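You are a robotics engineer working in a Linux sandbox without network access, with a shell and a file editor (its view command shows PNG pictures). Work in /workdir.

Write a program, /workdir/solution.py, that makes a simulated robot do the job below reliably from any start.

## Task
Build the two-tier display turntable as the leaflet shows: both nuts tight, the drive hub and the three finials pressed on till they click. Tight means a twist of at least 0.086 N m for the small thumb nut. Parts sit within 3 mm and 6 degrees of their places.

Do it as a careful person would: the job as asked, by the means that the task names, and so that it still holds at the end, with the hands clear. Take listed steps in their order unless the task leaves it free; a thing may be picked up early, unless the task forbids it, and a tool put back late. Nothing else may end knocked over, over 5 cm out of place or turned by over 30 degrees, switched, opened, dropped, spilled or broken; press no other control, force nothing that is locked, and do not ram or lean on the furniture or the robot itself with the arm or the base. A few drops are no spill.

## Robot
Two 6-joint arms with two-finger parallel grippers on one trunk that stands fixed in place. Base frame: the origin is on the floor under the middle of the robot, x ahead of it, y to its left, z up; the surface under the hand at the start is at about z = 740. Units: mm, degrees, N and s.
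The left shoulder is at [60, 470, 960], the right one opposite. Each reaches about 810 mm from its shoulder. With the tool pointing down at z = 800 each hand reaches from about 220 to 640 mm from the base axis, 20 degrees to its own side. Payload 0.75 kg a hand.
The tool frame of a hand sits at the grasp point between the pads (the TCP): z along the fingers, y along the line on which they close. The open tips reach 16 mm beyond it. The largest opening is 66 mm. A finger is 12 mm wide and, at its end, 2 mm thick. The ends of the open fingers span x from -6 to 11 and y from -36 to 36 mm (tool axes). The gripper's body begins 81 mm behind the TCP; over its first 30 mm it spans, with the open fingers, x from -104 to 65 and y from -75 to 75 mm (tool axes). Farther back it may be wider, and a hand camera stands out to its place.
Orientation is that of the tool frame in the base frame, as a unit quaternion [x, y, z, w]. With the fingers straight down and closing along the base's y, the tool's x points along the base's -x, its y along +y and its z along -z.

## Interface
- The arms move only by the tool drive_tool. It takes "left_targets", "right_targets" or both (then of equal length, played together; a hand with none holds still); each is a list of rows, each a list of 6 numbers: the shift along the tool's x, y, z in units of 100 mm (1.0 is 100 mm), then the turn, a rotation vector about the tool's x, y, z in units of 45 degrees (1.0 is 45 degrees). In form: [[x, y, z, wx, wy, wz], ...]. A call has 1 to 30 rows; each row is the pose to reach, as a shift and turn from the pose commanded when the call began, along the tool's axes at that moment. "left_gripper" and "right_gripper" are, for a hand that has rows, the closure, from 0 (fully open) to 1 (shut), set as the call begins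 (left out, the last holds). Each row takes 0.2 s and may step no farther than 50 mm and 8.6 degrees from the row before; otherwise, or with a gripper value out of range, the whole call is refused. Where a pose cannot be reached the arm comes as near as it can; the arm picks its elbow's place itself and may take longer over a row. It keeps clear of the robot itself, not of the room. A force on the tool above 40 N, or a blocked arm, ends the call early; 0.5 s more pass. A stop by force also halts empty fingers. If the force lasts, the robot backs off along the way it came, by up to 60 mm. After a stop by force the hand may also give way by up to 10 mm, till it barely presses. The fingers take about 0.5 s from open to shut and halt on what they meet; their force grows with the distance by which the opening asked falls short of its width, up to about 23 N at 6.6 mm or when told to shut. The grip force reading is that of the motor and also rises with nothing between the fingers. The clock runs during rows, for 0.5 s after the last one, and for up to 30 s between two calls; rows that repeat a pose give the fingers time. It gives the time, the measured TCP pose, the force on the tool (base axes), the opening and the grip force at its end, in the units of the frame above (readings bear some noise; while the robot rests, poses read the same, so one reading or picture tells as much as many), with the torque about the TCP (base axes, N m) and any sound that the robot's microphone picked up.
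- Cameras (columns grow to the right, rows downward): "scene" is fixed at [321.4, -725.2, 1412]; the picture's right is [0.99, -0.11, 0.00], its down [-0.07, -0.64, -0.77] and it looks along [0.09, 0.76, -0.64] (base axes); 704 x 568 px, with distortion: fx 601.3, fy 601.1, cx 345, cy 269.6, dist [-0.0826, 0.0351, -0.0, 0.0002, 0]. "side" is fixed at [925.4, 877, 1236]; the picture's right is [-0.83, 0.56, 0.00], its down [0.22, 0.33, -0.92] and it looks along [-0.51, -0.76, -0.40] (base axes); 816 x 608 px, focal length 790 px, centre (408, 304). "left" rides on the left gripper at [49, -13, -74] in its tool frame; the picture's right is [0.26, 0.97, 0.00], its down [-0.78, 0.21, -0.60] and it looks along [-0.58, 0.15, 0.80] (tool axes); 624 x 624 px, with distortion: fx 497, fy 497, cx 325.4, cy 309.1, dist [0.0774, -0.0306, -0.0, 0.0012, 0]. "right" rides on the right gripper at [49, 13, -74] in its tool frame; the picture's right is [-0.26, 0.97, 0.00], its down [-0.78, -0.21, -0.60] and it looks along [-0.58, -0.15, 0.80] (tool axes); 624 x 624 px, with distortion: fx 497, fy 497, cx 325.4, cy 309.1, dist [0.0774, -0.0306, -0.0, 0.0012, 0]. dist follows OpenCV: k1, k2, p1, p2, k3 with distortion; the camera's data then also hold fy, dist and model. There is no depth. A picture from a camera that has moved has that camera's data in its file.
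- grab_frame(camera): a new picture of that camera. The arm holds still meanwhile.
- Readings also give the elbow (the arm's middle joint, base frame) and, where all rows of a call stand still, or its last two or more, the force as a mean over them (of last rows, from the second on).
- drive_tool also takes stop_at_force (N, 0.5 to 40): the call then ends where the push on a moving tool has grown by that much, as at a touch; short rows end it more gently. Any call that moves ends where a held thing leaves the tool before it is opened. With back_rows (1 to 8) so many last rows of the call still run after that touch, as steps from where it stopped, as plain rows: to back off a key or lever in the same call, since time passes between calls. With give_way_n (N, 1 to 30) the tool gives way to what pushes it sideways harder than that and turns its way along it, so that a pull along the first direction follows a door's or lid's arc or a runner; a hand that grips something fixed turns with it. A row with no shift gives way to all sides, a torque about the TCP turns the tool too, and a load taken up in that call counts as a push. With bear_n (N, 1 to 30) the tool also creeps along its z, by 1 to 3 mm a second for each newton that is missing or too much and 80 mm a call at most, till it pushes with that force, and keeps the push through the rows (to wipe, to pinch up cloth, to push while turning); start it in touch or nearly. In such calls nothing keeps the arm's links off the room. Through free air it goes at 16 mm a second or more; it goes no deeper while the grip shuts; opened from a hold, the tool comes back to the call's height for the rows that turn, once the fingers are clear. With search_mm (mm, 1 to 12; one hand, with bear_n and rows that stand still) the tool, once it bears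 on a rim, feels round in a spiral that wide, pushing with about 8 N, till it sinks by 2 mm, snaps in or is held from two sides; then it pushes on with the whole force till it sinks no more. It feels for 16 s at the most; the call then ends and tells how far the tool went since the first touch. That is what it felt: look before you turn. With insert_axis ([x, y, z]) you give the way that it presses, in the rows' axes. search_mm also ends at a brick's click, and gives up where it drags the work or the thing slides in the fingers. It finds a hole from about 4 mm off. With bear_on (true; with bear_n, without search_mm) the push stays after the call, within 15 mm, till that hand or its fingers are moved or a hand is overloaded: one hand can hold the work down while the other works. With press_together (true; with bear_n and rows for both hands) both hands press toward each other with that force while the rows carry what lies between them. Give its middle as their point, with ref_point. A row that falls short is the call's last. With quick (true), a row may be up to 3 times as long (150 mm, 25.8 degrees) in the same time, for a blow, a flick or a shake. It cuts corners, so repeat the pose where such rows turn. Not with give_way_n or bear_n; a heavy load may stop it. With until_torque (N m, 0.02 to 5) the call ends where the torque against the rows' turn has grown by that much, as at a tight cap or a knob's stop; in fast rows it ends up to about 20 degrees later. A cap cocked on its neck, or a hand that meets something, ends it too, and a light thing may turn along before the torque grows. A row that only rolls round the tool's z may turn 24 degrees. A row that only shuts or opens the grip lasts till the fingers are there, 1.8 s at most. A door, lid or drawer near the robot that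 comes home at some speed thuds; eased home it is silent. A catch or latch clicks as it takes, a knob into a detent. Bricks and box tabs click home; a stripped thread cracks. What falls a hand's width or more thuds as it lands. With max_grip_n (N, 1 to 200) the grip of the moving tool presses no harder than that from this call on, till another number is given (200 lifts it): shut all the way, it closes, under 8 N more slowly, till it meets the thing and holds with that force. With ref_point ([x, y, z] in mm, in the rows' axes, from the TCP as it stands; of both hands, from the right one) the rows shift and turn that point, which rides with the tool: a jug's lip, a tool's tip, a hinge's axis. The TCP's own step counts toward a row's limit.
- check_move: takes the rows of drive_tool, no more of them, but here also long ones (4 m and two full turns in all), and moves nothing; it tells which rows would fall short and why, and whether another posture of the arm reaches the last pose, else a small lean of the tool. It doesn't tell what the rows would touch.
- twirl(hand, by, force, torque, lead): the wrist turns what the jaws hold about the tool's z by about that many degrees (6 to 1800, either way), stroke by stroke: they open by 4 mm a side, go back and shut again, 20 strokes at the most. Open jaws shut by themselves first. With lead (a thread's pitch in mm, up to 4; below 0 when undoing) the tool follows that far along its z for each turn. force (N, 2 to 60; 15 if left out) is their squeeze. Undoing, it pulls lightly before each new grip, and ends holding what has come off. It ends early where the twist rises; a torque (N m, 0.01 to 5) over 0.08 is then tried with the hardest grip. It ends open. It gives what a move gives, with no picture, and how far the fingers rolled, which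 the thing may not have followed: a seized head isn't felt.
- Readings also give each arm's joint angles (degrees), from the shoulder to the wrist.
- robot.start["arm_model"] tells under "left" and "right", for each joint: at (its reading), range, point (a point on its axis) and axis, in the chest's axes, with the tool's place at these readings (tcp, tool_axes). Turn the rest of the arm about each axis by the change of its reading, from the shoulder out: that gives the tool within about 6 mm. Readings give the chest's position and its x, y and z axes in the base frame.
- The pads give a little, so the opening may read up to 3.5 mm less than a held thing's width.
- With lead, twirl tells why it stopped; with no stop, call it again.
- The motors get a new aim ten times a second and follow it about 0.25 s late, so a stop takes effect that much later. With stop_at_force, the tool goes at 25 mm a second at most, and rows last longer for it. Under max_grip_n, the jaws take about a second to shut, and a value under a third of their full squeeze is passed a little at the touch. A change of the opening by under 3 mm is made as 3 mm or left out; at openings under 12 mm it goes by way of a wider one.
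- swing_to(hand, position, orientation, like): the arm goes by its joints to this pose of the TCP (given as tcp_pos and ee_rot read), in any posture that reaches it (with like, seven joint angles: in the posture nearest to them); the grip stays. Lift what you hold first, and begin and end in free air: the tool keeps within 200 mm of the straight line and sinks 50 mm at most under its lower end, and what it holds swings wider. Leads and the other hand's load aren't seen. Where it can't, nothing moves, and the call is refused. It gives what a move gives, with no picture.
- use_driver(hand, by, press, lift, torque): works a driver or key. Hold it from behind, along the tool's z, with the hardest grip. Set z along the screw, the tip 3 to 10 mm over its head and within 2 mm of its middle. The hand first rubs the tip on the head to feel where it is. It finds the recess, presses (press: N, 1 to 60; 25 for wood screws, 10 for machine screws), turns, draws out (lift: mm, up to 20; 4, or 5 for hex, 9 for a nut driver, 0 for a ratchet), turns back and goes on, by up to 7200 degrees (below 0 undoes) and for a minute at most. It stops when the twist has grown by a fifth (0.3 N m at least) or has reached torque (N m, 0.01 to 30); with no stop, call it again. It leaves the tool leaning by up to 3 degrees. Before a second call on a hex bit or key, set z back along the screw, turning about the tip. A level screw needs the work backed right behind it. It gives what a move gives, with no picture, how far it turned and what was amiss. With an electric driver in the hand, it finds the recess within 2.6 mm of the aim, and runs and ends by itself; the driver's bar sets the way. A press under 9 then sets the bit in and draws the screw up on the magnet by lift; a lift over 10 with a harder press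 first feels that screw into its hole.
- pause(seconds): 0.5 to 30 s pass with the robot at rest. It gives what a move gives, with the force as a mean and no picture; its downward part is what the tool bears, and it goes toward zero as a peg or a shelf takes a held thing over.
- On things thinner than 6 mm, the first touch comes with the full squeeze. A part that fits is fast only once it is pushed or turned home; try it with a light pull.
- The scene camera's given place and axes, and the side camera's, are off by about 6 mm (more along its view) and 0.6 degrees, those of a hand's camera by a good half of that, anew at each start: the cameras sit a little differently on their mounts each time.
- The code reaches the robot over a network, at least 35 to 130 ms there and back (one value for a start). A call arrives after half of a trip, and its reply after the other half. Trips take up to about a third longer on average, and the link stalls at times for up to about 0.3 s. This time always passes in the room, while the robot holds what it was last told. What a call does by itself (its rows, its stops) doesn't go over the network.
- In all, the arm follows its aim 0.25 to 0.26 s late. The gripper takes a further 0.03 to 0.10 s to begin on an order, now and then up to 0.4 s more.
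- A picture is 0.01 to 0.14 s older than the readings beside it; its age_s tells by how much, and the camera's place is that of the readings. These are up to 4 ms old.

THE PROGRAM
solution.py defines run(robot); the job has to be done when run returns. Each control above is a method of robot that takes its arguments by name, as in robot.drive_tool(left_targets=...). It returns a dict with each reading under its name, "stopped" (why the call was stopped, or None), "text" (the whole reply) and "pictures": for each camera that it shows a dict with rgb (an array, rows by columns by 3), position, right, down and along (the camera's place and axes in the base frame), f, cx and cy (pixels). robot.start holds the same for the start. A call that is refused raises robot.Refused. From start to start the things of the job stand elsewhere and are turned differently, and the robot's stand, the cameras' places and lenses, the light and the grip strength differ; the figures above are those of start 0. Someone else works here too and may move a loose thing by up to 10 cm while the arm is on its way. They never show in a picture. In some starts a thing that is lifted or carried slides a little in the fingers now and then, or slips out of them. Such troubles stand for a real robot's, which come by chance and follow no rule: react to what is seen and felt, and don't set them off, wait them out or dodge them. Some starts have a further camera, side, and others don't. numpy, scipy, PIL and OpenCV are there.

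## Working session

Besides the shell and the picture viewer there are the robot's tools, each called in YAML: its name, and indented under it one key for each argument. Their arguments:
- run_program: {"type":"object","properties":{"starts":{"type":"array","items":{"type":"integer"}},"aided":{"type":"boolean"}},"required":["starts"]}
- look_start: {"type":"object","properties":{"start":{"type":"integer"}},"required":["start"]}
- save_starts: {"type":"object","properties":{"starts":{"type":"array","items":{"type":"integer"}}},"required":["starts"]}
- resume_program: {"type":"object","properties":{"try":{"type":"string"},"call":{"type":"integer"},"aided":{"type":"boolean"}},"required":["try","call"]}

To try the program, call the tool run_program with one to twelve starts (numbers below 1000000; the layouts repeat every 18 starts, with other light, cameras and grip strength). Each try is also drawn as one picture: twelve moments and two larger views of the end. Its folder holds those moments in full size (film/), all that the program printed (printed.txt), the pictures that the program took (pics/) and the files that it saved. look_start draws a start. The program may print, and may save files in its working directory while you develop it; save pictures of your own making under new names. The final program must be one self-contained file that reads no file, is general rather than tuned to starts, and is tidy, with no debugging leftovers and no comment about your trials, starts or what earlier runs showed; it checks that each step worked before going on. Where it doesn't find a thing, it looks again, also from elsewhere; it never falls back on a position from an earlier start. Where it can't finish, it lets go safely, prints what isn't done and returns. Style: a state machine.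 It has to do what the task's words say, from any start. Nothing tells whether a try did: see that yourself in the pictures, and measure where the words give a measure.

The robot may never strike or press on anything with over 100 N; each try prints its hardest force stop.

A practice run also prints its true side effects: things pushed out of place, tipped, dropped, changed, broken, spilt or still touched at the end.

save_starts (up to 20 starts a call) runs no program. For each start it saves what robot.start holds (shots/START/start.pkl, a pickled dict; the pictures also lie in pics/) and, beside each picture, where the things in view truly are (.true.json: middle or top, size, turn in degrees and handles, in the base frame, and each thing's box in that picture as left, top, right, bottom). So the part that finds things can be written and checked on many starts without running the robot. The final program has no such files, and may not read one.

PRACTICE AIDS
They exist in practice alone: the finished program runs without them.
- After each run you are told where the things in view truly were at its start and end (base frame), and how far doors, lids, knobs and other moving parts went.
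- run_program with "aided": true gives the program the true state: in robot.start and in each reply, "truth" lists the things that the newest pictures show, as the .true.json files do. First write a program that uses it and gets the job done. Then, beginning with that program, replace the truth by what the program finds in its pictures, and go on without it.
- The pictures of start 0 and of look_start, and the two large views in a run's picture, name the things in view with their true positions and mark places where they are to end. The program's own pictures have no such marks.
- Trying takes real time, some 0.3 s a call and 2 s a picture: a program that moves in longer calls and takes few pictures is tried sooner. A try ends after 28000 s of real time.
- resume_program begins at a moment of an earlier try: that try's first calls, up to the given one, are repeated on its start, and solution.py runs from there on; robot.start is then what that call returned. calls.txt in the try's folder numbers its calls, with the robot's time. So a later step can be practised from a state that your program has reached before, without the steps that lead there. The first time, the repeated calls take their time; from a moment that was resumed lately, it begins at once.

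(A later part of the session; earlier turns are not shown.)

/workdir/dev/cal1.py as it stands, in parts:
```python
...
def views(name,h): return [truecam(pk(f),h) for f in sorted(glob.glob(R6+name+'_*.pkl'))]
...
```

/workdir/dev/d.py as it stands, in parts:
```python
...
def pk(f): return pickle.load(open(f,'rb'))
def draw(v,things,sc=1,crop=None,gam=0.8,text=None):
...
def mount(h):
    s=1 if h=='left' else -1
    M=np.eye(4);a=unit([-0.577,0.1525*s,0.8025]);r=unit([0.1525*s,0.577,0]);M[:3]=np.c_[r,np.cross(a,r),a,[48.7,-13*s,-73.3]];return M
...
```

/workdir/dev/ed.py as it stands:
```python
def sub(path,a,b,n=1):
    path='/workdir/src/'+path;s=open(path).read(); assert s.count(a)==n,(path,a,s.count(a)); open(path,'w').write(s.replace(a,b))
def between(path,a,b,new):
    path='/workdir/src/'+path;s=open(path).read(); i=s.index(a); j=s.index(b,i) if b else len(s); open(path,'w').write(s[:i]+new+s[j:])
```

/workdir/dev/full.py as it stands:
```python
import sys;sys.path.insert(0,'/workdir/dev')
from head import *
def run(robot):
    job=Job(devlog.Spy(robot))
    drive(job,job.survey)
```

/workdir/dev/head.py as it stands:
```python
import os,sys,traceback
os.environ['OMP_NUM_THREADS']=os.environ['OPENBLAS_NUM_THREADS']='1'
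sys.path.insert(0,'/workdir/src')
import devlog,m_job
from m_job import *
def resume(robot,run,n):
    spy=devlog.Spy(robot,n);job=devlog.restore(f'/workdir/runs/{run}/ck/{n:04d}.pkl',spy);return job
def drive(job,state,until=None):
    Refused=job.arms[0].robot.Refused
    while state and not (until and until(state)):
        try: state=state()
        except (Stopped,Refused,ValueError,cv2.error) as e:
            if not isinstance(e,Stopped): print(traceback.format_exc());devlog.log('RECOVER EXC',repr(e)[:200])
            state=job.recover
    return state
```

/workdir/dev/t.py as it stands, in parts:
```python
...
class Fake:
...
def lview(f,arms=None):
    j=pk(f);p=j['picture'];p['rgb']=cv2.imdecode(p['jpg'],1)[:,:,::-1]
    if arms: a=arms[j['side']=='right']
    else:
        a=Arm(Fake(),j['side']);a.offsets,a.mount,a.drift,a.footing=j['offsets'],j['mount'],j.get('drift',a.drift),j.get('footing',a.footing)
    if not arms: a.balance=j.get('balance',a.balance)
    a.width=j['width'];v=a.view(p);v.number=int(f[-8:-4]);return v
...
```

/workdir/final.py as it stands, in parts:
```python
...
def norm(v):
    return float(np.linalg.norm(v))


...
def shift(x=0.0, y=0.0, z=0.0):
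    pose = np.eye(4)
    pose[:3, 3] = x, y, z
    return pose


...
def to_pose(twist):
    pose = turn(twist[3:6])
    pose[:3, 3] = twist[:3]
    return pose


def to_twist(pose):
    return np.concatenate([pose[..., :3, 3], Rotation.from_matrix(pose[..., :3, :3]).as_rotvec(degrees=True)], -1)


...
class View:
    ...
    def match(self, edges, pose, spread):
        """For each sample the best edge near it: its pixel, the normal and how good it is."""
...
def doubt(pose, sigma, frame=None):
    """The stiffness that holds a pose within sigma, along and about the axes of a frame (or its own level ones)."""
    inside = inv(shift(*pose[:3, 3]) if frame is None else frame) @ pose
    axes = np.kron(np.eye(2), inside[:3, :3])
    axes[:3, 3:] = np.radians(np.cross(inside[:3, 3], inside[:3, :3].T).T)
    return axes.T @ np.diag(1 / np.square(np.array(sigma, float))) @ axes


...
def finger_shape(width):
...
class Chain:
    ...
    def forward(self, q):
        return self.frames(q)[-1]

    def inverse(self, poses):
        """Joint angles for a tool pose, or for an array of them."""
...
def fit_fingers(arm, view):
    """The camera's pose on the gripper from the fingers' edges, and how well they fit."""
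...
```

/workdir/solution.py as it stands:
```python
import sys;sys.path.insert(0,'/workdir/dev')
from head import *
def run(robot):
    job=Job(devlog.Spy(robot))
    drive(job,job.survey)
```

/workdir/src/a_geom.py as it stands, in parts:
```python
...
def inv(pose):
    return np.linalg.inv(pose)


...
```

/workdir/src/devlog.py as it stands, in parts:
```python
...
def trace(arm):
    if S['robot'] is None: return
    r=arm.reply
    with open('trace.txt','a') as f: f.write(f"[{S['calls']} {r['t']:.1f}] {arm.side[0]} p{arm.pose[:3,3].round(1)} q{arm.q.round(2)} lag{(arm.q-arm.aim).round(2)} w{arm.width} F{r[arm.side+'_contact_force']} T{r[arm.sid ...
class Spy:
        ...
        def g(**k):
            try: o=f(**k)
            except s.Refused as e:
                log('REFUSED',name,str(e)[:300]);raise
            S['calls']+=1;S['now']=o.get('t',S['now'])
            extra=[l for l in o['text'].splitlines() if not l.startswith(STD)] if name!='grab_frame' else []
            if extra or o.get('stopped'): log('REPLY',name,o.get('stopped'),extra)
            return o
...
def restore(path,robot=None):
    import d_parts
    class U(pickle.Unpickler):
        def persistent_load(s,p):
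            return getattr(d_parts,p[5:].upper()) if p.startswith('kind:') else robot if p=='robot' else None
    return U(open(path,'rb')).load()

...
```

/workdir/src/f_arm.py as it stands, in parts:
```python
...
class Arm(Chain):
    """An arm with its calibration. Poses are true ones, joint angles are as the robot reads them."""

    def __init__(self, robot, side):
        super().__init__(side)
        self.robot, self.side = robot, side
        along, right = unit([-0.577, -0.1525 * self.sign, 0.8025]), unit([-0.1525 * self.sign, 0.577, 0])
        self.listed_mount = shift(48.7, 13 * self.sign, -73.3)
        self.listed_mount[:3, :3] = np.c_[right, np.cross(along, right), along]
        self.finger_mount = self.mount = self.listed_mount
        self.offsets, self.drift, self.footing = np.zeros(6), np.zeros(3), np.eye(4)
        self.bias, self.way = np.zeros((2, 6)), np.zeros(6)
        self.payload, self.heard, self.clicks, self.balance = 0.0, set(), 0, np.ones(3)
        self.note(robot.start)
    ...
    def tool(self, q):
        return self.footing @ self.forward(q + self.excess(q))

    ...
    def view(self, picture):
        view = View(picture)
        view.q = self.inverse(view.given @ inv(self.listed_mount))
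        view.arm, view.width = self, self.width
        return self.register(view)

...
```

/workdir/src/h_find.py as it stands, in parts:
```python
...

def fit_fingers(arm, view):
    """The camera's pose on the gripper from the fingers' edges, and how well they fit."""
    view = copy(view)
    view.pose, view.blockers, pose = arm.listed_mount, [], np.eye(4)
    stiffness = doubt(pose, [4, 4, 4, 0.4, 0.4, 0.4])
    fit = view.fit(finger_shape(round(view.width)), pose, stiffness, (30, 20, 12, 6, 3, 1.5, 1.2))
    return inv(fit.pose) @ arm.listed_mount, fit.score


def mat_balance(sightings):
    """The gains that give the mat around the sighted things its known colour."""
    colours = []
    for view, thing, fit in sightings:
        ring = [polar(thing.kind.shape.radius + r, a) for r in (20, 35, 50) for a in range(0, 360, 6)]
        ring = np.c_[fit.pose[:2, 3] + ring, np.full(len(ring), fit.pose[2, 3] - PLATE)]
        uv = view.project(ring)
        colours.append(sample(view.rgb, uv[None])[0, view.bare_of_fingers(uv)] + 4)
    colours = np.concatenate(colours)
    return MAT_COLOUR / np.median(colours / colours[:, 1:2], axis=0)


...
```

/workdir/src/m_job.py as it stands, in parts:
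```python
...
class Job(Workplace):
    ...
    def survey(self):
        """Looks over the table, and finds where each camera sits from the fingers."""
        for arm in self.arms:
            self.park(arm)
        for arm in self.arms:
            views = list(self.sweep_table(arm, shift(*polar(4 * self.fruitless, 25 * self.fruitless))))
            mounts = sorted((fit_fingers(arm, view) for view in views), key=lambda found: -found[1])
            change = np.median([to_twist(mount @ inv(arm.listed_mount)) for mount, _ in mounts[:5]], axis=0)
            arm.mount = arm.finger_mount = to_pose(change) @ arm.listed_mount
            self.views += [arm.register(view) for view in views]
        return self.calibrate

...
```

View /tmp/a.png

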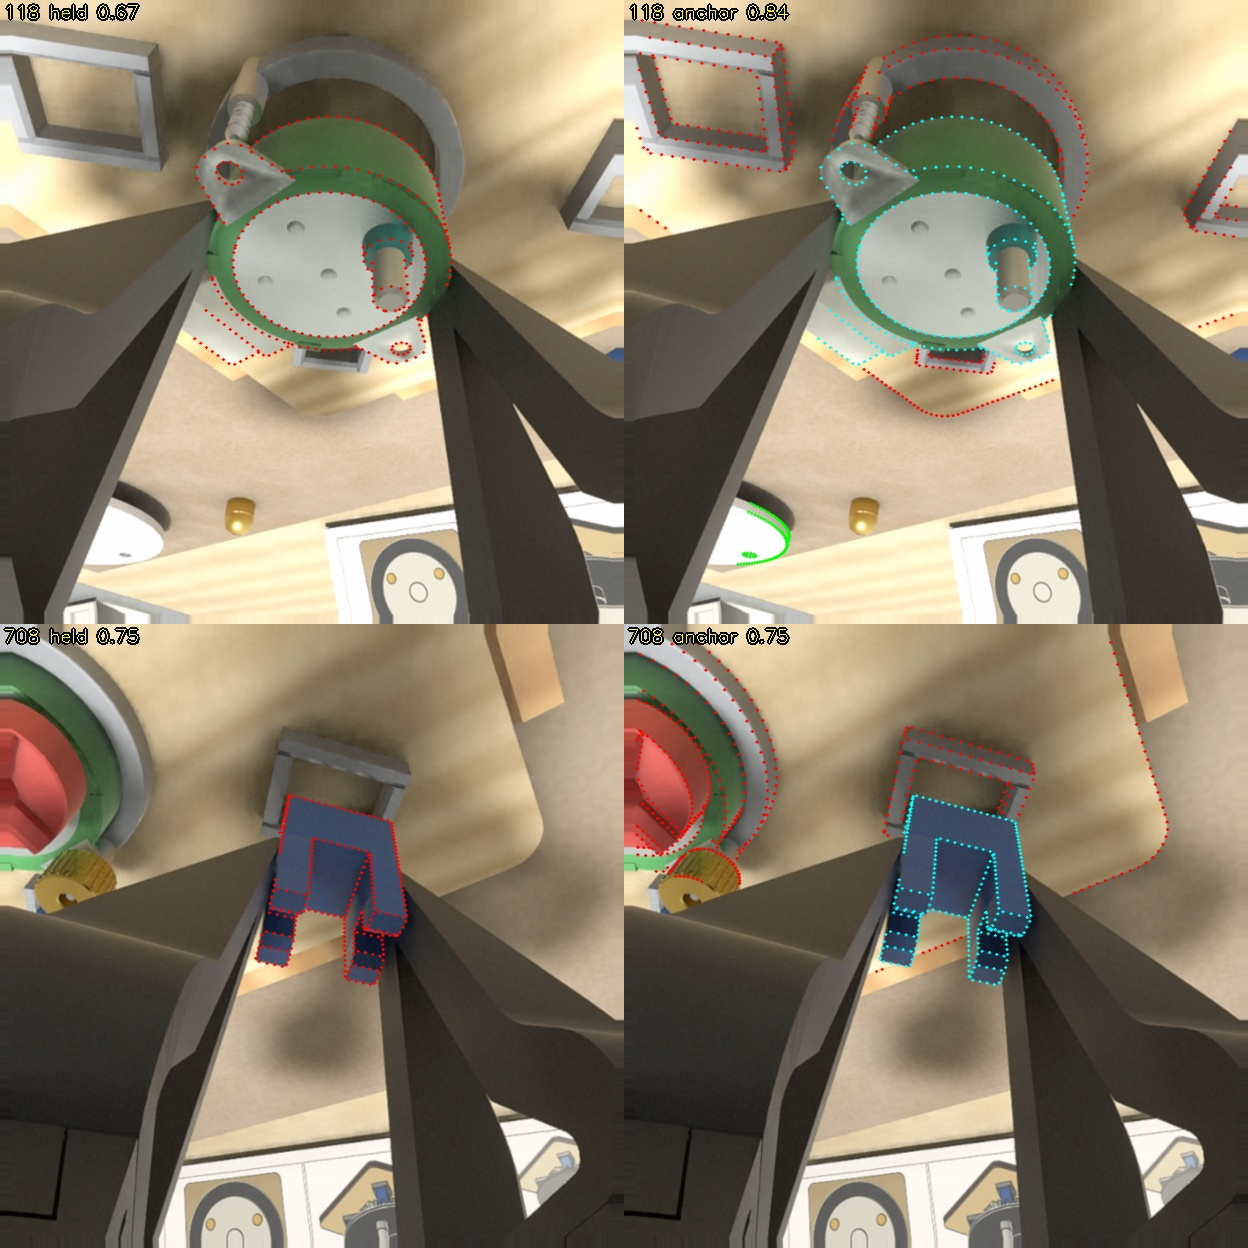

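```bash
cd /workdir && export OMP_NUM_THREADS=1 && cat > dev/z4.py <<'E'
from t import *
import re
num=lambda s:[float(x) for x in re.findall(r'-?\d+\.?\d*',s)]
runs=sorted(r for n in ('041','042','043','046','047','051','053') for r in glob.glob(f'runs/{n}_*'))
for r in runs:
    T={}
    for l in open(r+'/trace.txt'):
        m=re.match(r'\[(\d+) [\d.]+\] (.) p\[.*?\] q\[(.*?)\]',l);T[int(m[1])]=m[2],np.array(num(m[3]))
    arms=[Arm(Fake(),s) for s in('left','right')];D={'l':[],'r':[]}
    for f in sorted(glob.glob(r+'/views/*.pkl'))[:60]:
        n=int(f[-8:-4]);j=pk(f);p=j['picture']
        if n-1 not in T or T[n-1][0]!=j['side'][0]: continue
        a=arms[j['side']=='right'];g=np.eye(4);g[:3]=np.c_[p['right'],p['down'],p['along'],p['position']];g=to_pose(to_twist(g))
        D[j['side'][0]].append(np.r_[(inv(a.forward(T[n-1][1]))@g-a.listed_mount)[:3,3],to_twist(inv(a.forward(T[n-1][1]))@g@inv(a.listed_mount))[3:]])
    M=[np.median(D[s],0) for s in 'lr']
    print(r[5:],*[m.round(2) if np.abs(m).max()>0.25 else 'ok' for m in M])
E
python dev/z4.py
```

```text
041_start0 ok [-0.21  0.4   0.11  0.03 -0.09  0.07]
041_start13 ok [-0.05  0.43  0.1  -0.11 -0.01  0.05]
041_start34 [ 0.3   0.11  0.14  0.03 -0.06 -0.1 ] [-0.09  0.39  0.05  0.05 -0.03  0.01]
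041_start7 [-0.49  0.28  1.21  0.01 -0.04  0.01] [-0.18  0.43  0.01  0.   -0.02  0.15]
042_start31 ok [-0.1   0.46  0.1  -0.06 -0.02 -0.08]
042_start32 ok [-0.11  0.54  0.16  0.03 -0.08  0.07]
042_start36 ok [-0.14  0.46  0.06  0.01 -0.05  0.09]
042_start37 [ 0.36  0.05  0.25 -0.02 -0.08 -0.08] [-0.17  0.42  0.09  0.05 -0.04  0.05]
042_start38 ok [-0.15  0.45  0.09  0.01 -0.02  0.01]
042_start39 [ 0.28  0.02  0.2  -0.01 -0.06  0.05] [-0.13  0.42  0.11 -0.   -0.02  0.14]
042_start40 [ 0.26  0.1   0.16 -0.02 -0.03 -0.04] [-0.09  0.44  0.13  0.03 -0.09  0.06]
042_start41 [ 0.28  0.05  0.2  -0.   -0.04 -0.01] [-0.17  0.47  0.07 -0.01 -0.04  0.11]
042_start42 [ 0.12  0.04  0.34  0.04 -0.12 -0.05] [-0.15  0.41  0.15  0.01  0.03  0.08]
042_start43 [ 0.36 -0.02  0.15  0.02 -0.08  0.  ] [-0.07  0.45  0.08 -0.   -0.01  0.09]
042_start44 ok [-0.12  0.48  0.11  0.03 -0.06  0.04]
042_start45 [ 0.32  0.    0.08 -0.08 -0.06 -0.05] [-0.18  0.42  0.2   0.05 -0.09  0.1 ]
043_start37 ok [-0.16  0.5   0.03  0.   -0.06  0.05]
043_start38 ok [-0.12  0.46  0.05  0.   -0.01 -0.  ]
043_start47 ok [-0.15  0.45  0.03  0.03  0.03  0.02]
043_start48 ok [-0.11  0.53  0.13  0.01 -0.06  0.05]
043_start49 ok [-0.13  0.43  0.16 -0.03 -0.03  0.04]
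043_start50 ok [-0.13  0.36  0.16  0.01  0.02  0.12]
043_start51 ok [-0.16  0.37  0.12  0.01 -0.06  0.  ]
043_start52 [ 0.33  0.14  0.13 -0.   -0.03 -0.08] [-0.18  0.44  0.09  0.   -0.04  0.03]
046_start54 [ 0.27  0.02  0.19  0.03 -0.03 -0.01] [-0.2   0.43  0.09 -0.03  0.01  0.11]
046_start55 ok [-0.21  0.36  0.1   0.02 -0.05  0.08]
046_start56 [ 0.31  0.11  0.15  0.01 -0.07 -0.04] [-0.14  0.44  0.17  0.06 -0.01  0.09]
046_start57 [ 0.26  0.08  0.17 -0.02 -0.02 -0.13] [-1.39  0.06  1.8   0.05 -0.08 -0.02]
046_start58 [ 0.27  0.12  0.2  -0.01 -0.03  0.06] [-0.07  0.41  0.19 -0.01 -0.03  0.17]
046_start59 [ 0.28  0.09  0.21  0.03 -0.05 -0.14] [-0.04  0.39  0.09  0.06 -0.06 -0.04]
046_start60 ok [-0.17  0.32  0.06 -0.03  0.    0.07]
046_start61 [ 0.25  0.14  0.18 -0.01 -0.03  0.  ] [-0.14  0.43  0.11 -0.   -0.08  0.09]
047_start54 ok [-0.23  0.43  0.11 -0.05 -0.    0.12]
047_start62 [ 0.29  0.05  0.19 -0.01 -0.04 -0.08] [-0.14  0.45  0.18  0.   -0.07  0.02]
047_start63 ok [-0.11  0.42  0.08 -0.05 -0.04  0.05]
047_start64 ok [-0.15  0.47  0.06 -0.09 -0.07  0.09]
047_start65 ok [-0.13  0.43  0.07 -0.01 -0.03  0.07]
047_start66 ok [-0.03  0.34  0.12  0.03 -0.04  0.09]
047_start67 ok [-0.1   0.44  0.1  -0.   -0.02  0.09]
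047_start68 [ 0.26  0.17  0.23  0.02 -0.05  0.  ] [-0.92  0.24  1.2   0.07 -0.04  0.1 ]
051_start69 ok [-0.12  0.47  0.1  -0.03 -0.04  0.04]
051_start70 ok [-0.16  0.5   0.07 -0.01 -0.08  0.08]
051_start71 [ 0.3   0.1   0.28 -0.03 -0.03 -0.1 ] [-0.16  0.42  0.1  -0.   -0.09  0.02]
051_start72 ok [-0.2   0.42  0.08  0.02 -0.08  0.09]
051_start73 ok [-0.11  0.46  0.17  0.   -0.06  0.06]
051_start74 ok [-0.05  0.5   0.14  0.03 -0.01  0.02]
051_start75 ok [-0.13  0.42  0.13  0.02  0.01  0.03]
051_start82 [ 0.36  0.07  0.16 -0.01 -0.03 -0.02] [-0.16  0.46  0.09 -0.01 -0.05  0.09]
053_start100 [ 0.26  0.03  0.23 -0.08  0.01 -0.08] [-0.19  0.4   0.05  0.01 -0.1   0.03]
053_start76 [-1.13  0.44  2.1   0.05 -0.07 -0.06] [-0.13  0.44  0.08  0.01 -0.01  0.06]
053_start77 [ 0.25  0.08  0.18  0.02 -0.07 -0.09] [-0.08  0.45  0.11  0.04 -0.03  0.03]
053_start78 [ 0.27  0.06  0.16 -0.01 -0.02 -0.04] [-0.15  0.36  0.08 -0.02 -0.03  0.08]
053_start79 ok [-0.11  0.45  0.16  0.03 -0.03  0.08]
053_start80 [ 0.28  0.06  0.18 -0.04 -0.05 -0.06] [-0.05  0.44  0.1   0.   -0.12  0.05]
053_start81 [ 0.26  0.09  0.16 -0.01 -0.03 -0.09] [-0.17  0.37  0.11  0.01 -0.05  0.03]
053_start83 [ 0.27  0.08  0.19 -0.01 -0.05  0.03] [-0.12  0.39  0.11  0.02 -0.04  0.12]
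```

```bash
cd /workdir && export OMP_NUM_THREADS=1 && cat > dev/z5.py <<'E'
from t import *
import re
num=lambda s:[float(x) for x in re.findall(r'-?\d+\.?\d*',s)]
def given(p):
    g=np.eye(4);g[:3]=np.c_[p['right'],p['down'],p['along'],p['position']];return to_pose(to_twist(g))
def diff(a,T,g): return np.r_[(inv(T)@g-a.listed_mount)[:3,3],to_twist(inv(T)@g@inv(a.listed_mount))[3:]]
for s in('left','right'):
    A=[];B=[]
    for n in range(18):
        F=Fake(n);a=Arm(F,s);g=given(F.start['pictures'][s])
        T=np.eye(4);T[:3,:3]=Rotation.from_quat(F.start[s+'_ee_rot']).as_matrix();T[:3,3]=F.start[s+'_tcp_pos']
        A.append(diff(a,a.forward(a.q),g));B.append(diff(a,T,g))
    A=np.array(A);B=np.array(B);mad=lambda X:1.48*np.median(np.abs(X-np.median(X,0)),0)
    print(s,'fk',np.median(A,0),mad(A),'\n   read',np.median(B,0),mad(B));print(A[[0,7,13]])
print({k:v for k,v in F.start['pictures']['left'].items() if k!='rgb'})
for r in ('runs/041_start0','runs/041_start7','runs/041_start13','runs/053_start76'):
    T={}
    for l in open(r+'/trace.txt'):
        m=re.match(r'\[(\d+) [\d.]+\] (.) p\[.*?\] q\[(.*?)\]',l);T[int(m[1])]=m[2],np.array(num(m[3]))
    arms=[Arm(Fake(),s) for s in('left','right')];D={'l':[],'r':[]}
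    for f in sorted(glob.glob(r+'/views/*.pkl')):
        n=int(f[-8:-4]);j=pk(f);p=j['picture']
        if n-1 not in T or T[n-1][0]!=j['side'][0]: continue
        a=arms[j['side']=='right']
        D[j['side'][0]].append(diff(a,a.forward(T[n-1][1]),given(p)))
    for s in 'lr': X=np.array(D[s]);print(r[5:],s,len(X),np.median(X,0),mad(X),'first6',np.median(X[:6],0))
E
python dev/z5.py; grep -n "listed_mount\|\.given\|view\.q\b" src/[a-z]_*.py; cat src/a_geom.py | grep -n "^def "
```

```text
left fk [ 0.35  0.23  0.26  0.02 -0.07 -0.06] [0.15 0.22 0.19 0.05 0.02 0.03] 
   read [ 0.22  0.11  0.16 -0.01  0.03 -0.03] [0.18 0.21 0.3  0.05 0.04 0.05]
[[ 0.25  0.46  0.09  0.03 -0.09 -0.08]
 [-0.57  0.5   1.35  0.07 -0.08  0.01]
 [ 0.6   0.09  0.36 -0.03  0.07 -0.05]]
right fk [-0.1   0.28  0.17 -0.01 -0.05  0.05] [0.29 0.07 0.16 0.06 0.05 0.07] 
   read [-0.29  0.44  0.12  0.02  0.03  0.03] [0.26 0.11 0.2  0.07 0.05 0.06]
[[-0.    0.47  0.02 -0.08 -0.03  0.05]
 [-0.3   0.28  0.18  0.01 -0.01  0.11]
 [ 0.14  0.28 -0.06 -0.12  0.1   0.05]]
{'position': array([ 372.9,  248.1, 1103.3]), 'right': array([-0.26,  0.97,  0.01]), 'down': array([0.78, 0.2 , 0.59]), 'along': array([ 0.57,  0.16, -0.81]), 'f': 497.0, 'cx': 325.4, 'cy': 309.1, 'fy': 497.0, 'dist': array([ 0.08, -0.03, -0.  ,  0.  ,  0.  ]), 'model': 'radial', 'age_s': 0.073}
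041_start0 l 40 [ 0.17  0.11  0.11 -0.02 -0.03 -0.05] [0.28 0.2  0.2  0.09 0.07 0.04] first6 [ 0.39  0.14  0.24 -0.08 -0.06 -0.07]
041_start0 r 32 [-0.2   0.38  0.07  0.   -0.09  0.07] [0.09 0.18 0.19 0.06 0.04 0.03] first6 [-0.16  0.44  0.19  0.04 -0.11  0.09]
041_start7 l 48 [-0.48  0.28  1.21  0.01 -0.04  0.01] [0.18 0.18 0.15 0.03 0.05 0.04] first6 [-0.43  0.22  1.28 -0.03 -0.07 -0.  ]
041_start7 r 14 [-0.18  0.43  0.01  0.   -0.02  0.15] [0.22 0.22 0.16 0.02 0.02 0.02] first6 [-0.22  0.46  0.07  0.01 -0.02  0.15]
041_start13 l 55 [ 0.19  0.1   0.13  0.01 -0.   -0.08] [0.24 0.17 0.19 0.09 0.13 0.04] first6 [ 0.27  0.11  0.18  0.06  0.05 -0.06]
041_start13 r 23 [-0.05  0.43  0.1  -0.11 -0.01  0.05] [0.13 0.16 0.14 0.04 0.07 0.04] first6 [ 0.02  0.42  0.17 -0.06 -0.05  0.03]
053_start76 l 186 [-1.07  0.49  2.11  0.06 -0.06 -0.06] [0.16 0.2  0.17 0.04 0.05 0.04] first6 [-1.22  0.47  2.17  0.05 -0.07 -0.04]
053_start76 r 31 [-0.13  0.44  0.08  0.01  0.01  0.06] [0.12 0.18 0.12 0.04 0.05 0.02] first6 [-0.07  0.46  0.16  0.04  0.01  0.07]
src/c_view.py:36:        self.given = np.eye(4)
src/c_view.py:37:        self.given[:3] = np.c_[picture['right'], picture['down'], picture['along'], picture['position']]
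src/c_view.py:38:        self.pose = self.given = to_pose(to_twist(self.given))
src/f_arm.py:24:        self.listed_mount = shift(48.7, 13 * self.sign, -73.3)
src/f_arm.py:25:        self.listed_mount[:3, :3] = np.c_[right, np.cross(along, right), along]
src/f_arm.py:26:        self.finger_mount = self.mount = self.listed_mount
src/f_arm.py:81:        view.q = self.inverse(view.given @ inv(self.listed_mount))
src/f_arm.py:87:        view.tool = self.tool(view.q)
src/h_find.py:128:    view.pose, view.blockers, pose = arm.listed_mount, [], np.eye(4)
src/h_find.py:131:    return inv(fit.pose) @ arm.listed_mount, fit.score
src/h_find.py:163:    joints = np.array([view.q for view, _, _ in sightings])
src/m_job.py:45:            change = np.median([to_twist(mount @ inv(arm.listed_mount)) for mount, _ in mounts[:5]], axis=0)
src/m_job.py:46:            arm.mount = arm.finger_mount = to_pose(change) @ arm.listed_mount
19:def unit(v):
24:def norm(v):
28:def wrap(angle, period=360.0):
32:def heading(v):
36:def angle_between(a, b):
40:def shift(x=0.0, y=0.0, z=0.0):
46:def turn(vector):
53:def axis_turn(i, angle):
62:def rx(angle):
66:def ry(angle):
70:def rz(angle):
74:def inv(pose):
78:def apply(pose, points):
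82:def to_pose(twist):
88:def to_twist(pose):
92:def placed(pose, position):
99:def flattened(pose):
104:def swing(a, b):
```

```bash
cd /workdir && export OMP_NUM_THREADS=1 && sed -n 80,110p src/a_geom.py && cat > dev/e83.py <<'E'
from ed import *
sub('a_geom.py','def placed(pose, position):','''def median_pose(poses):
    return to_pose(np.median([to_twist(pose @ inv(poses[0])) for pose in poses], axis=0)) @ poses[0]


def placed(pose, position):''')
sub('f_arm.py','''        view.q = self.inverse(view.given @ inv(self.listed_mount))
        view.arm, view.width = self, self.width
''','''        view.arm, view.width, view.listed_mount = self, self.width, inv(self.forward(self.q)) @ view.given
''')
sub('f_arm.py','''        view.tool = self.tool(view.q)
''','''        view.q = self.inverse(view.given @ inv(self.listed_mount))
        view.tool = self.tool(view.q)
''')
sub('f_arm.py','''    """An arm with its calibration. Poses are true ones, joint angles are as the robot reads them."""
''','''    """An arm with its calibration. Poses are true ones, joint angles are as the robot reads them.

    mount is the camera's true pose in the tool's frame, and listed_mount is the one that the robot reckons with.
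    """
''')
sub('m_job.py','''            mounts = sorted((fit_fingers(arm, view) for view in views), key=lambda found: -found[1])
            change = np.median([to_twist(mount @ inv(arm.listed_mount)) for mount, _ in mounts[:5]], axis=0)
            arm.mount = arm.finger_mount = to_pose(change) @ arm.listed_mount
''','''            arm.listed_mount = median_pose([view.listed_mount for view in views])
            mounts = sorted((fit_fingers(arm, view) for view in views), key=lambda found: -found[1])
            arm.mount = arm.finger_mount = median_pose([mount for mount, _ in mounts[:5]])
''')
E
cd dev && python e83.py && cd .. && cat > dev/z6.py <<'E'
from t import *
for r,side in (('053_start80',0),('047_start64',1),('053_start78',0),('051_start82',0)):
    fs=sorted(glob.glob(f'runs/{r}/views/*.pkl'))[:12]
    job=devlog.restore(sorted(glob.glob(f'runs/{r}/ck/*.pkl'))[0]);a=job.arms[side]
    print(r,'calibrated',to_twist(a.mount@inv(a.listed_mount)))
    for f in fs:
        v=lview(f,job.arms)
        if v.arm is a:
            m,s=fit_fingers(a,v);print('  ',to_twist(m@inv(a.listed_mount)),round(s,2),v.width)
E
python dev/z6.py
```

```text
def to_pose(twist):
    pose = turn(twist[3:6])
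    pose[:3, 3] = twist[:3]
    return pose


def to_twist(pose):
    return np.concatenate([pose[..., :3, 3], Rotation.from_matrix(pose[..., :3, :3]).as_rotvec(degrees=True)], -1)


def placed(pose, position):
    """The same orientation at another position."""
    out = pose.copy()
    out[:3, 3] = position
    return out


def flattened(pose):
    """A pose without its height and its tilt."""
    return shift(*pose[:2, 3]) @ rz(heading(pose[:, 0]))


def swing(a, b):
    """The least turn that takes direction a to direction b."""
    axis = np.cross(unit(a), unit(b))
    if norm(axis) < 1e-9:
        axis = np.cross(unit(a), [0.6, 0.8, 0.01])
    return turn(unit(axis) * angle_between(a, b))
053_start80 calibrated [ 4.83 -5.32 -3.12 -0.11 -0.09  0.64]
   [ 4.85 -5.43 -4.04 -0.23 -0.04 -0.17] 0.98 65.9
   [ 4.86 -5.42 -4.08 -0.25 -0.03 -0.15] 0.83 65.9
   [ 3.05 -2.34  1.93  0.24 -0.12  1.33] 0.79 65.9
   [ 2.97 -2.44  1.98  0.19 -0.25  1.15] 0.69 65.9
   [ 4.85 -5.44 -4.07 -0.23 -0.04 -0.16] 0.81 65.9
   [ 3.04 -2.37  1.96  0.22 -0.08  1.26] 0.77 65.9
047_start64 calibrated [-4.93 -0.29 -1.04  0.05 -0.27  0.04]
   [-4.98 -0.18 -0.94  0.15 -0.31  0.43] 0.82 66.1
   [-4.16 -0.45  3.08  0.02 -0.32 -0.  ] 0.6 66.1
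   [-4.01 -0.44  3.97  0.01 -0.28  0.06] 0.58 66.1
   [-3.16  0.38  1.77 -0.12 -0.19 -0.12] 0.39 66.1
   [-4.03 -0.44  3.88 -0.   -0.33  0.03] 0.51 66.1
   [-4.03 -0.47  4.05  0.02 -0.25  0.01] 0.55 66.1
053_start78 calibrated [-1.42 -1.46  1.75  0.04  0.34 -0.18]
   [-1.26 -1.18  0.87 -0.07  0.28 -0.18] 0.95 66.0
   [-1.25 -1.18  0.82 -0.05  0.27 -0.18] 0.89 66.0
   [-1.27 -1.18  0.9  -0.05  0.26 -0.17] 0.97 66.0
   [-1.28 -1.2   0.9  -0.14  0.28 -0.22] 0.75 66.0
   [-1.27 -1.19  0.92 -0.08  0.26 -0.18] 0.82 66.0
   [-1.26 -1.18  0.9  -0.08  0.32 -0.17] 0.97 66.0
051_start82 calibrated [ 6.6   0.49 -4.9  -0.02  0.26 -0.36]
   [ 6.62  0.59 -4.21 -0.06  0.11 -0.36] 0.83 66.0
   [ 6.6   0.63 -4.16 -0.04  0.08 -0.34] 0.78 66.0
   [ 6.58  0.6  -4.12 -0.09  0.08 -0.37] 0.9 66.0
   [ 6.58  0.63 -4.11 -0.06  0.11 -0.36] 0.77 66.0
   [ 6.58  0.62 -4.13 -0.09  0.07 -0.35] 0.9 66.0
   [ 6.58  0.61 -4.11 -0.09  0.1  -0.37] 0.97 66.0
```

```bash
cd /workdir && export OMP_NUM_THREADS=1 && cat > dev/e84.py <<'E'
from ed import *
between('h_find.py','def fit_fingers(arm, view):','def mat_balance','''def fit_fingers(arm, views):
    """The camera's pose on the gripper, from the fingers' edges in some views."""
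    stiffness = doubt(np.eye(4), [4, 4, 4, 0.4, 0.4, 0.4])

    def fit_in(view, start, spreads):
        view = copy(view)
        view.pose, view.blockers = arm.listed_mount, []
        return view.fit(finger_shape(round(view.width)), start, stiffness, (*spreads, 3, 1.5, 1.2), (), np.eye(4))

    best = max((fit_in(view, shift(z=z), (30, 20, 12, 6)) for view in views for z in (-7, 0, 7)),
               key=lambda fit: fit.score)
    return inv(median_pose([fit_in(view, best.pose, ()).pose for view in views])) @ arm.listed_mount


''')
sub('m_job.py','''            mounts = sorted((fit_fingers(arm, view) for view in views), key=lambda found: -found[1])
            arm.mount = arm.finger_mount = median_pose([mount for mount, _ in mounts[:5]])
''','''            arm.mount = arm.finger_mount = fit_fingers(arm, views)
''')
E
cd dev && python e84.py && cd .. && cat > dev/z7.py <<'E'
from t import *
runs=sorted(r for n in ('041','042','043','046','047','051','053') for r in glob.glob(f'runs/{n}_*'))
t0=time.time();M=[]
for r in runs:
    job=devlog.restore(sorted(glob.glob(f'{r}/ck/*.pkl'))[0])
    V=[lview(f,job.arms) for f in sorted(glob.glob(f'{r}/views/*.pkl'))[:12]]
    for a in job.arms:
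        m=to_twist(a.mount@inv(fit_fingers(a,[v for v in V if v.arm is a])));M.append(m)
        if norm(m[:3])>0.8 or norm(m[3:])>0.35: print(r,a.side,m,to_twist(a.mount@inv(a.finger_mount)))
print(np.median(M,0),np.std(M,0),(time.time()-t0)/len(M))
E
python dev/z7.py
```

```text
Traceback (most recent call last):
  File "/workdir/dev/z7.py", line 5, in <module>
    job=devlog.restore(sorted(glob.glob(f'{r}/ck/*.pkl'))[0])
                       ~~~~~~~~~~~~~~~~~~~~~~~~~~~~~~~~~~^^^
IndexError: list index out of range
```

```bash
cd /workdir && export OMP_NUM_THREADS=1 && sed -i "s|^for r in runs:|for r in runs:\n    if not glob.glob(f'{r}/ck/*.pkl'): continue|" dev/z7.py && python dev/z7.py
```

```text
runs/042_start44 left [-0.02 -0.23  0.85  0.03 -0.06 -0.  ] [-0.02 -0.23  0.85  0.03 -0.06  0.  ]
runs/043_start49 right [ 0.93  0.01  3.8  -0.01  0.02  0.04] [ 0.08  0.11 -1.48 -0.01 -0.02  0.  ]
runs/043_start52 left [-0.21 -0.3   0.73  0.05  0.05 -0.  ] [-0.21 -0.3   0.74  0.05  0.05  0.  ]
runs/046_start57 right [ 1.13  0.15 -0.66 -0.07  0.05 -0.  ] [ 1.13  0.15 -0.66 -0.06  0.04 -0.  ]
runs/047_start64 right [ 0.05 -0.15 -0.17 -0.1   0.03 -0.36] [-0.91  0.15 -4.94  0.02  0.04  0.  ]
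runs/053_start76 left [ 1.1  -0.64 -1.46  0.1   0.1   0.  ] [ 1.11 -0.64 -1.46  0.1   0.1   0.  ]
runs/053_start78 left [-0.16 -0.28  0.85  0.12  0.06  0.  ] [-0.16 -0.28  0.85  0.12  0.06  0.  ]
runs/053_start80 left [-0.1   0.03  0.93  0.13 -0.05  0.8 ] [ 1.78 -2.7  -5.05 -0.12 -0.04  0.  ]
[-0.01 -0.17  0.1   0.02  0.04 -0.  ] [0.24 0.13 0.5  0.11 0.05 0.09] 0.3525189815783033
```

```bash
cd /workdir && export OMP_NUM_THREADS=1 && cat > dev/z8.py <<'E'
from t import *
r='runs/043_start49'
job=devlog.restore(sorted(glob.glob(f'{r}/ck/*.pkl'))[0]);arm=job.arms[1]
V=[v for v in (lview(f,job.arms) for f in sorted(glob.glob(f'{r}/views/*.pkl'))[:12]) if v.arm is arm]
stiffness = doubt(np.eye(4), [4, 4, 4, 0.4, 0.4, 0.4])
def fit_in(view, start, spreads):
    view = copy(view)
    view.pose, view.blockers = arm.listed_mount, []
    return view.fit(finger_shape(round(view.width)), start, stiffness, (*spreads, 3, 1.5, 1.2), (), np.eye(4))
print('cal',to_twist(arm.listed_mount@inv(arm.mount)))
for v in V:
    print([ (to_twist(f.pose)[:3].round(1).tolist(),round(f.score,2)) for f in (fit_in(v,shift(z=z),(30,20,12,6)) for z in(-7,0,7))], round(fit_in(v,arm.listed_mount@inv(arm.mount),()).score,2))
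ims=[cv2.resize(draw(v,[(finger_shape(66),v.tool)],1,None,gam=0.75),(624,624)) for v in V[:2] if not v.blockers.clear()]
cv2.imwrite('/tmp/a.png',np.hstack(ims))
E
python dev/z8.py
```

```text
cal [-1.78  1.74  4.35 -0.14  0.01  0.09]
[([-0.8, 1.8, 8.2], 0.9), ([-0.8, 1.8, 8.2], 0.9), ([-0.8, 1.8, 8.2], 0.9)] 0.55
[([-0.8, 1.8, 8.2], 0.93), ([-0.8, 1.8, 8.2], 0.93), ([-0.8, 1.8, 8.2], 0.93)] 0.58
[([-1.7, 1.9, 2.8], 0.59), ([-1.7, 1.9, 2.8], 0.59), ([-1.6, 1.8, 3.6], 0.59)] 0.59
[([-1.7, 1.9, 3.3], 0.41), ([-1.7, 1.9, 3.3], 0.41), ([-0.8, 1.8, 8.1], 0.68)] 0.41
[([-2.0, 1.9, 1.4], 0.47), ([-2.1, 1.9, 0.7], 0.47), ([-0.9, 1.7, 8.2], 0.62)] 0.46
[([-1.7, 1.9, 3.2], 0.59), ([-1.4, 1.8, 4.9], 0.59), ([-0.8, 1.8, 8.1], 0.83)] 0.59
```

View /tmp/a.png

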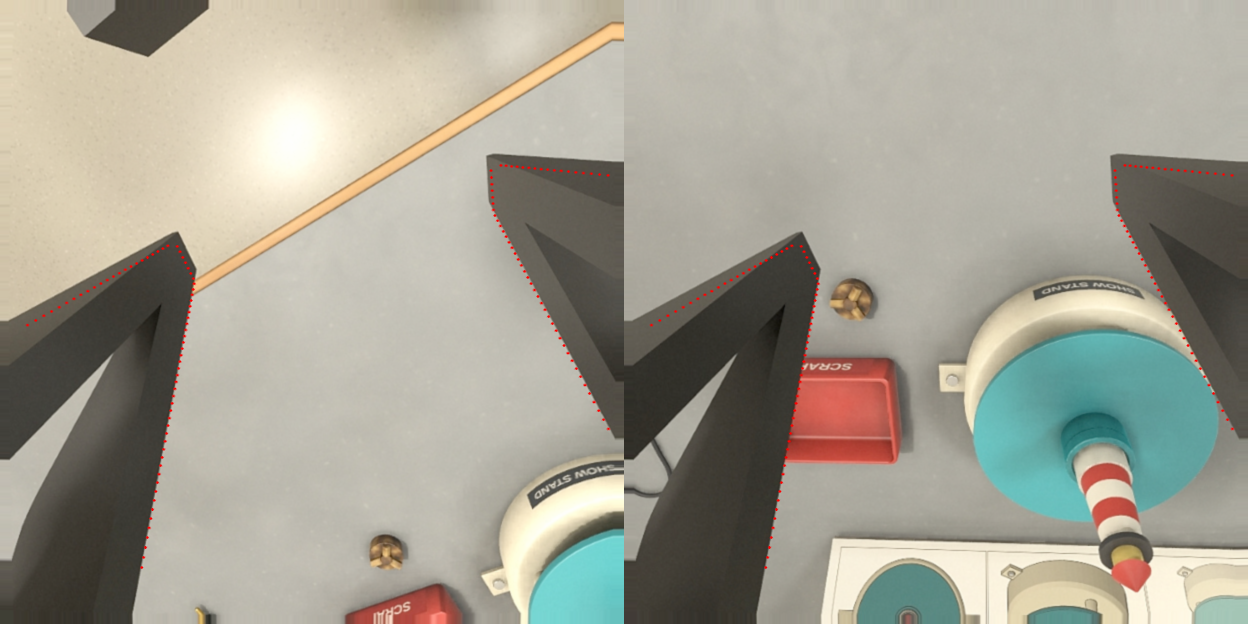

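```bash
cd /workdir && cp -r src bak/src_054 && cp dev/full.py solution.py && python dev/build.py
```

```text
unused: []
undefined: []
2781 lines
```

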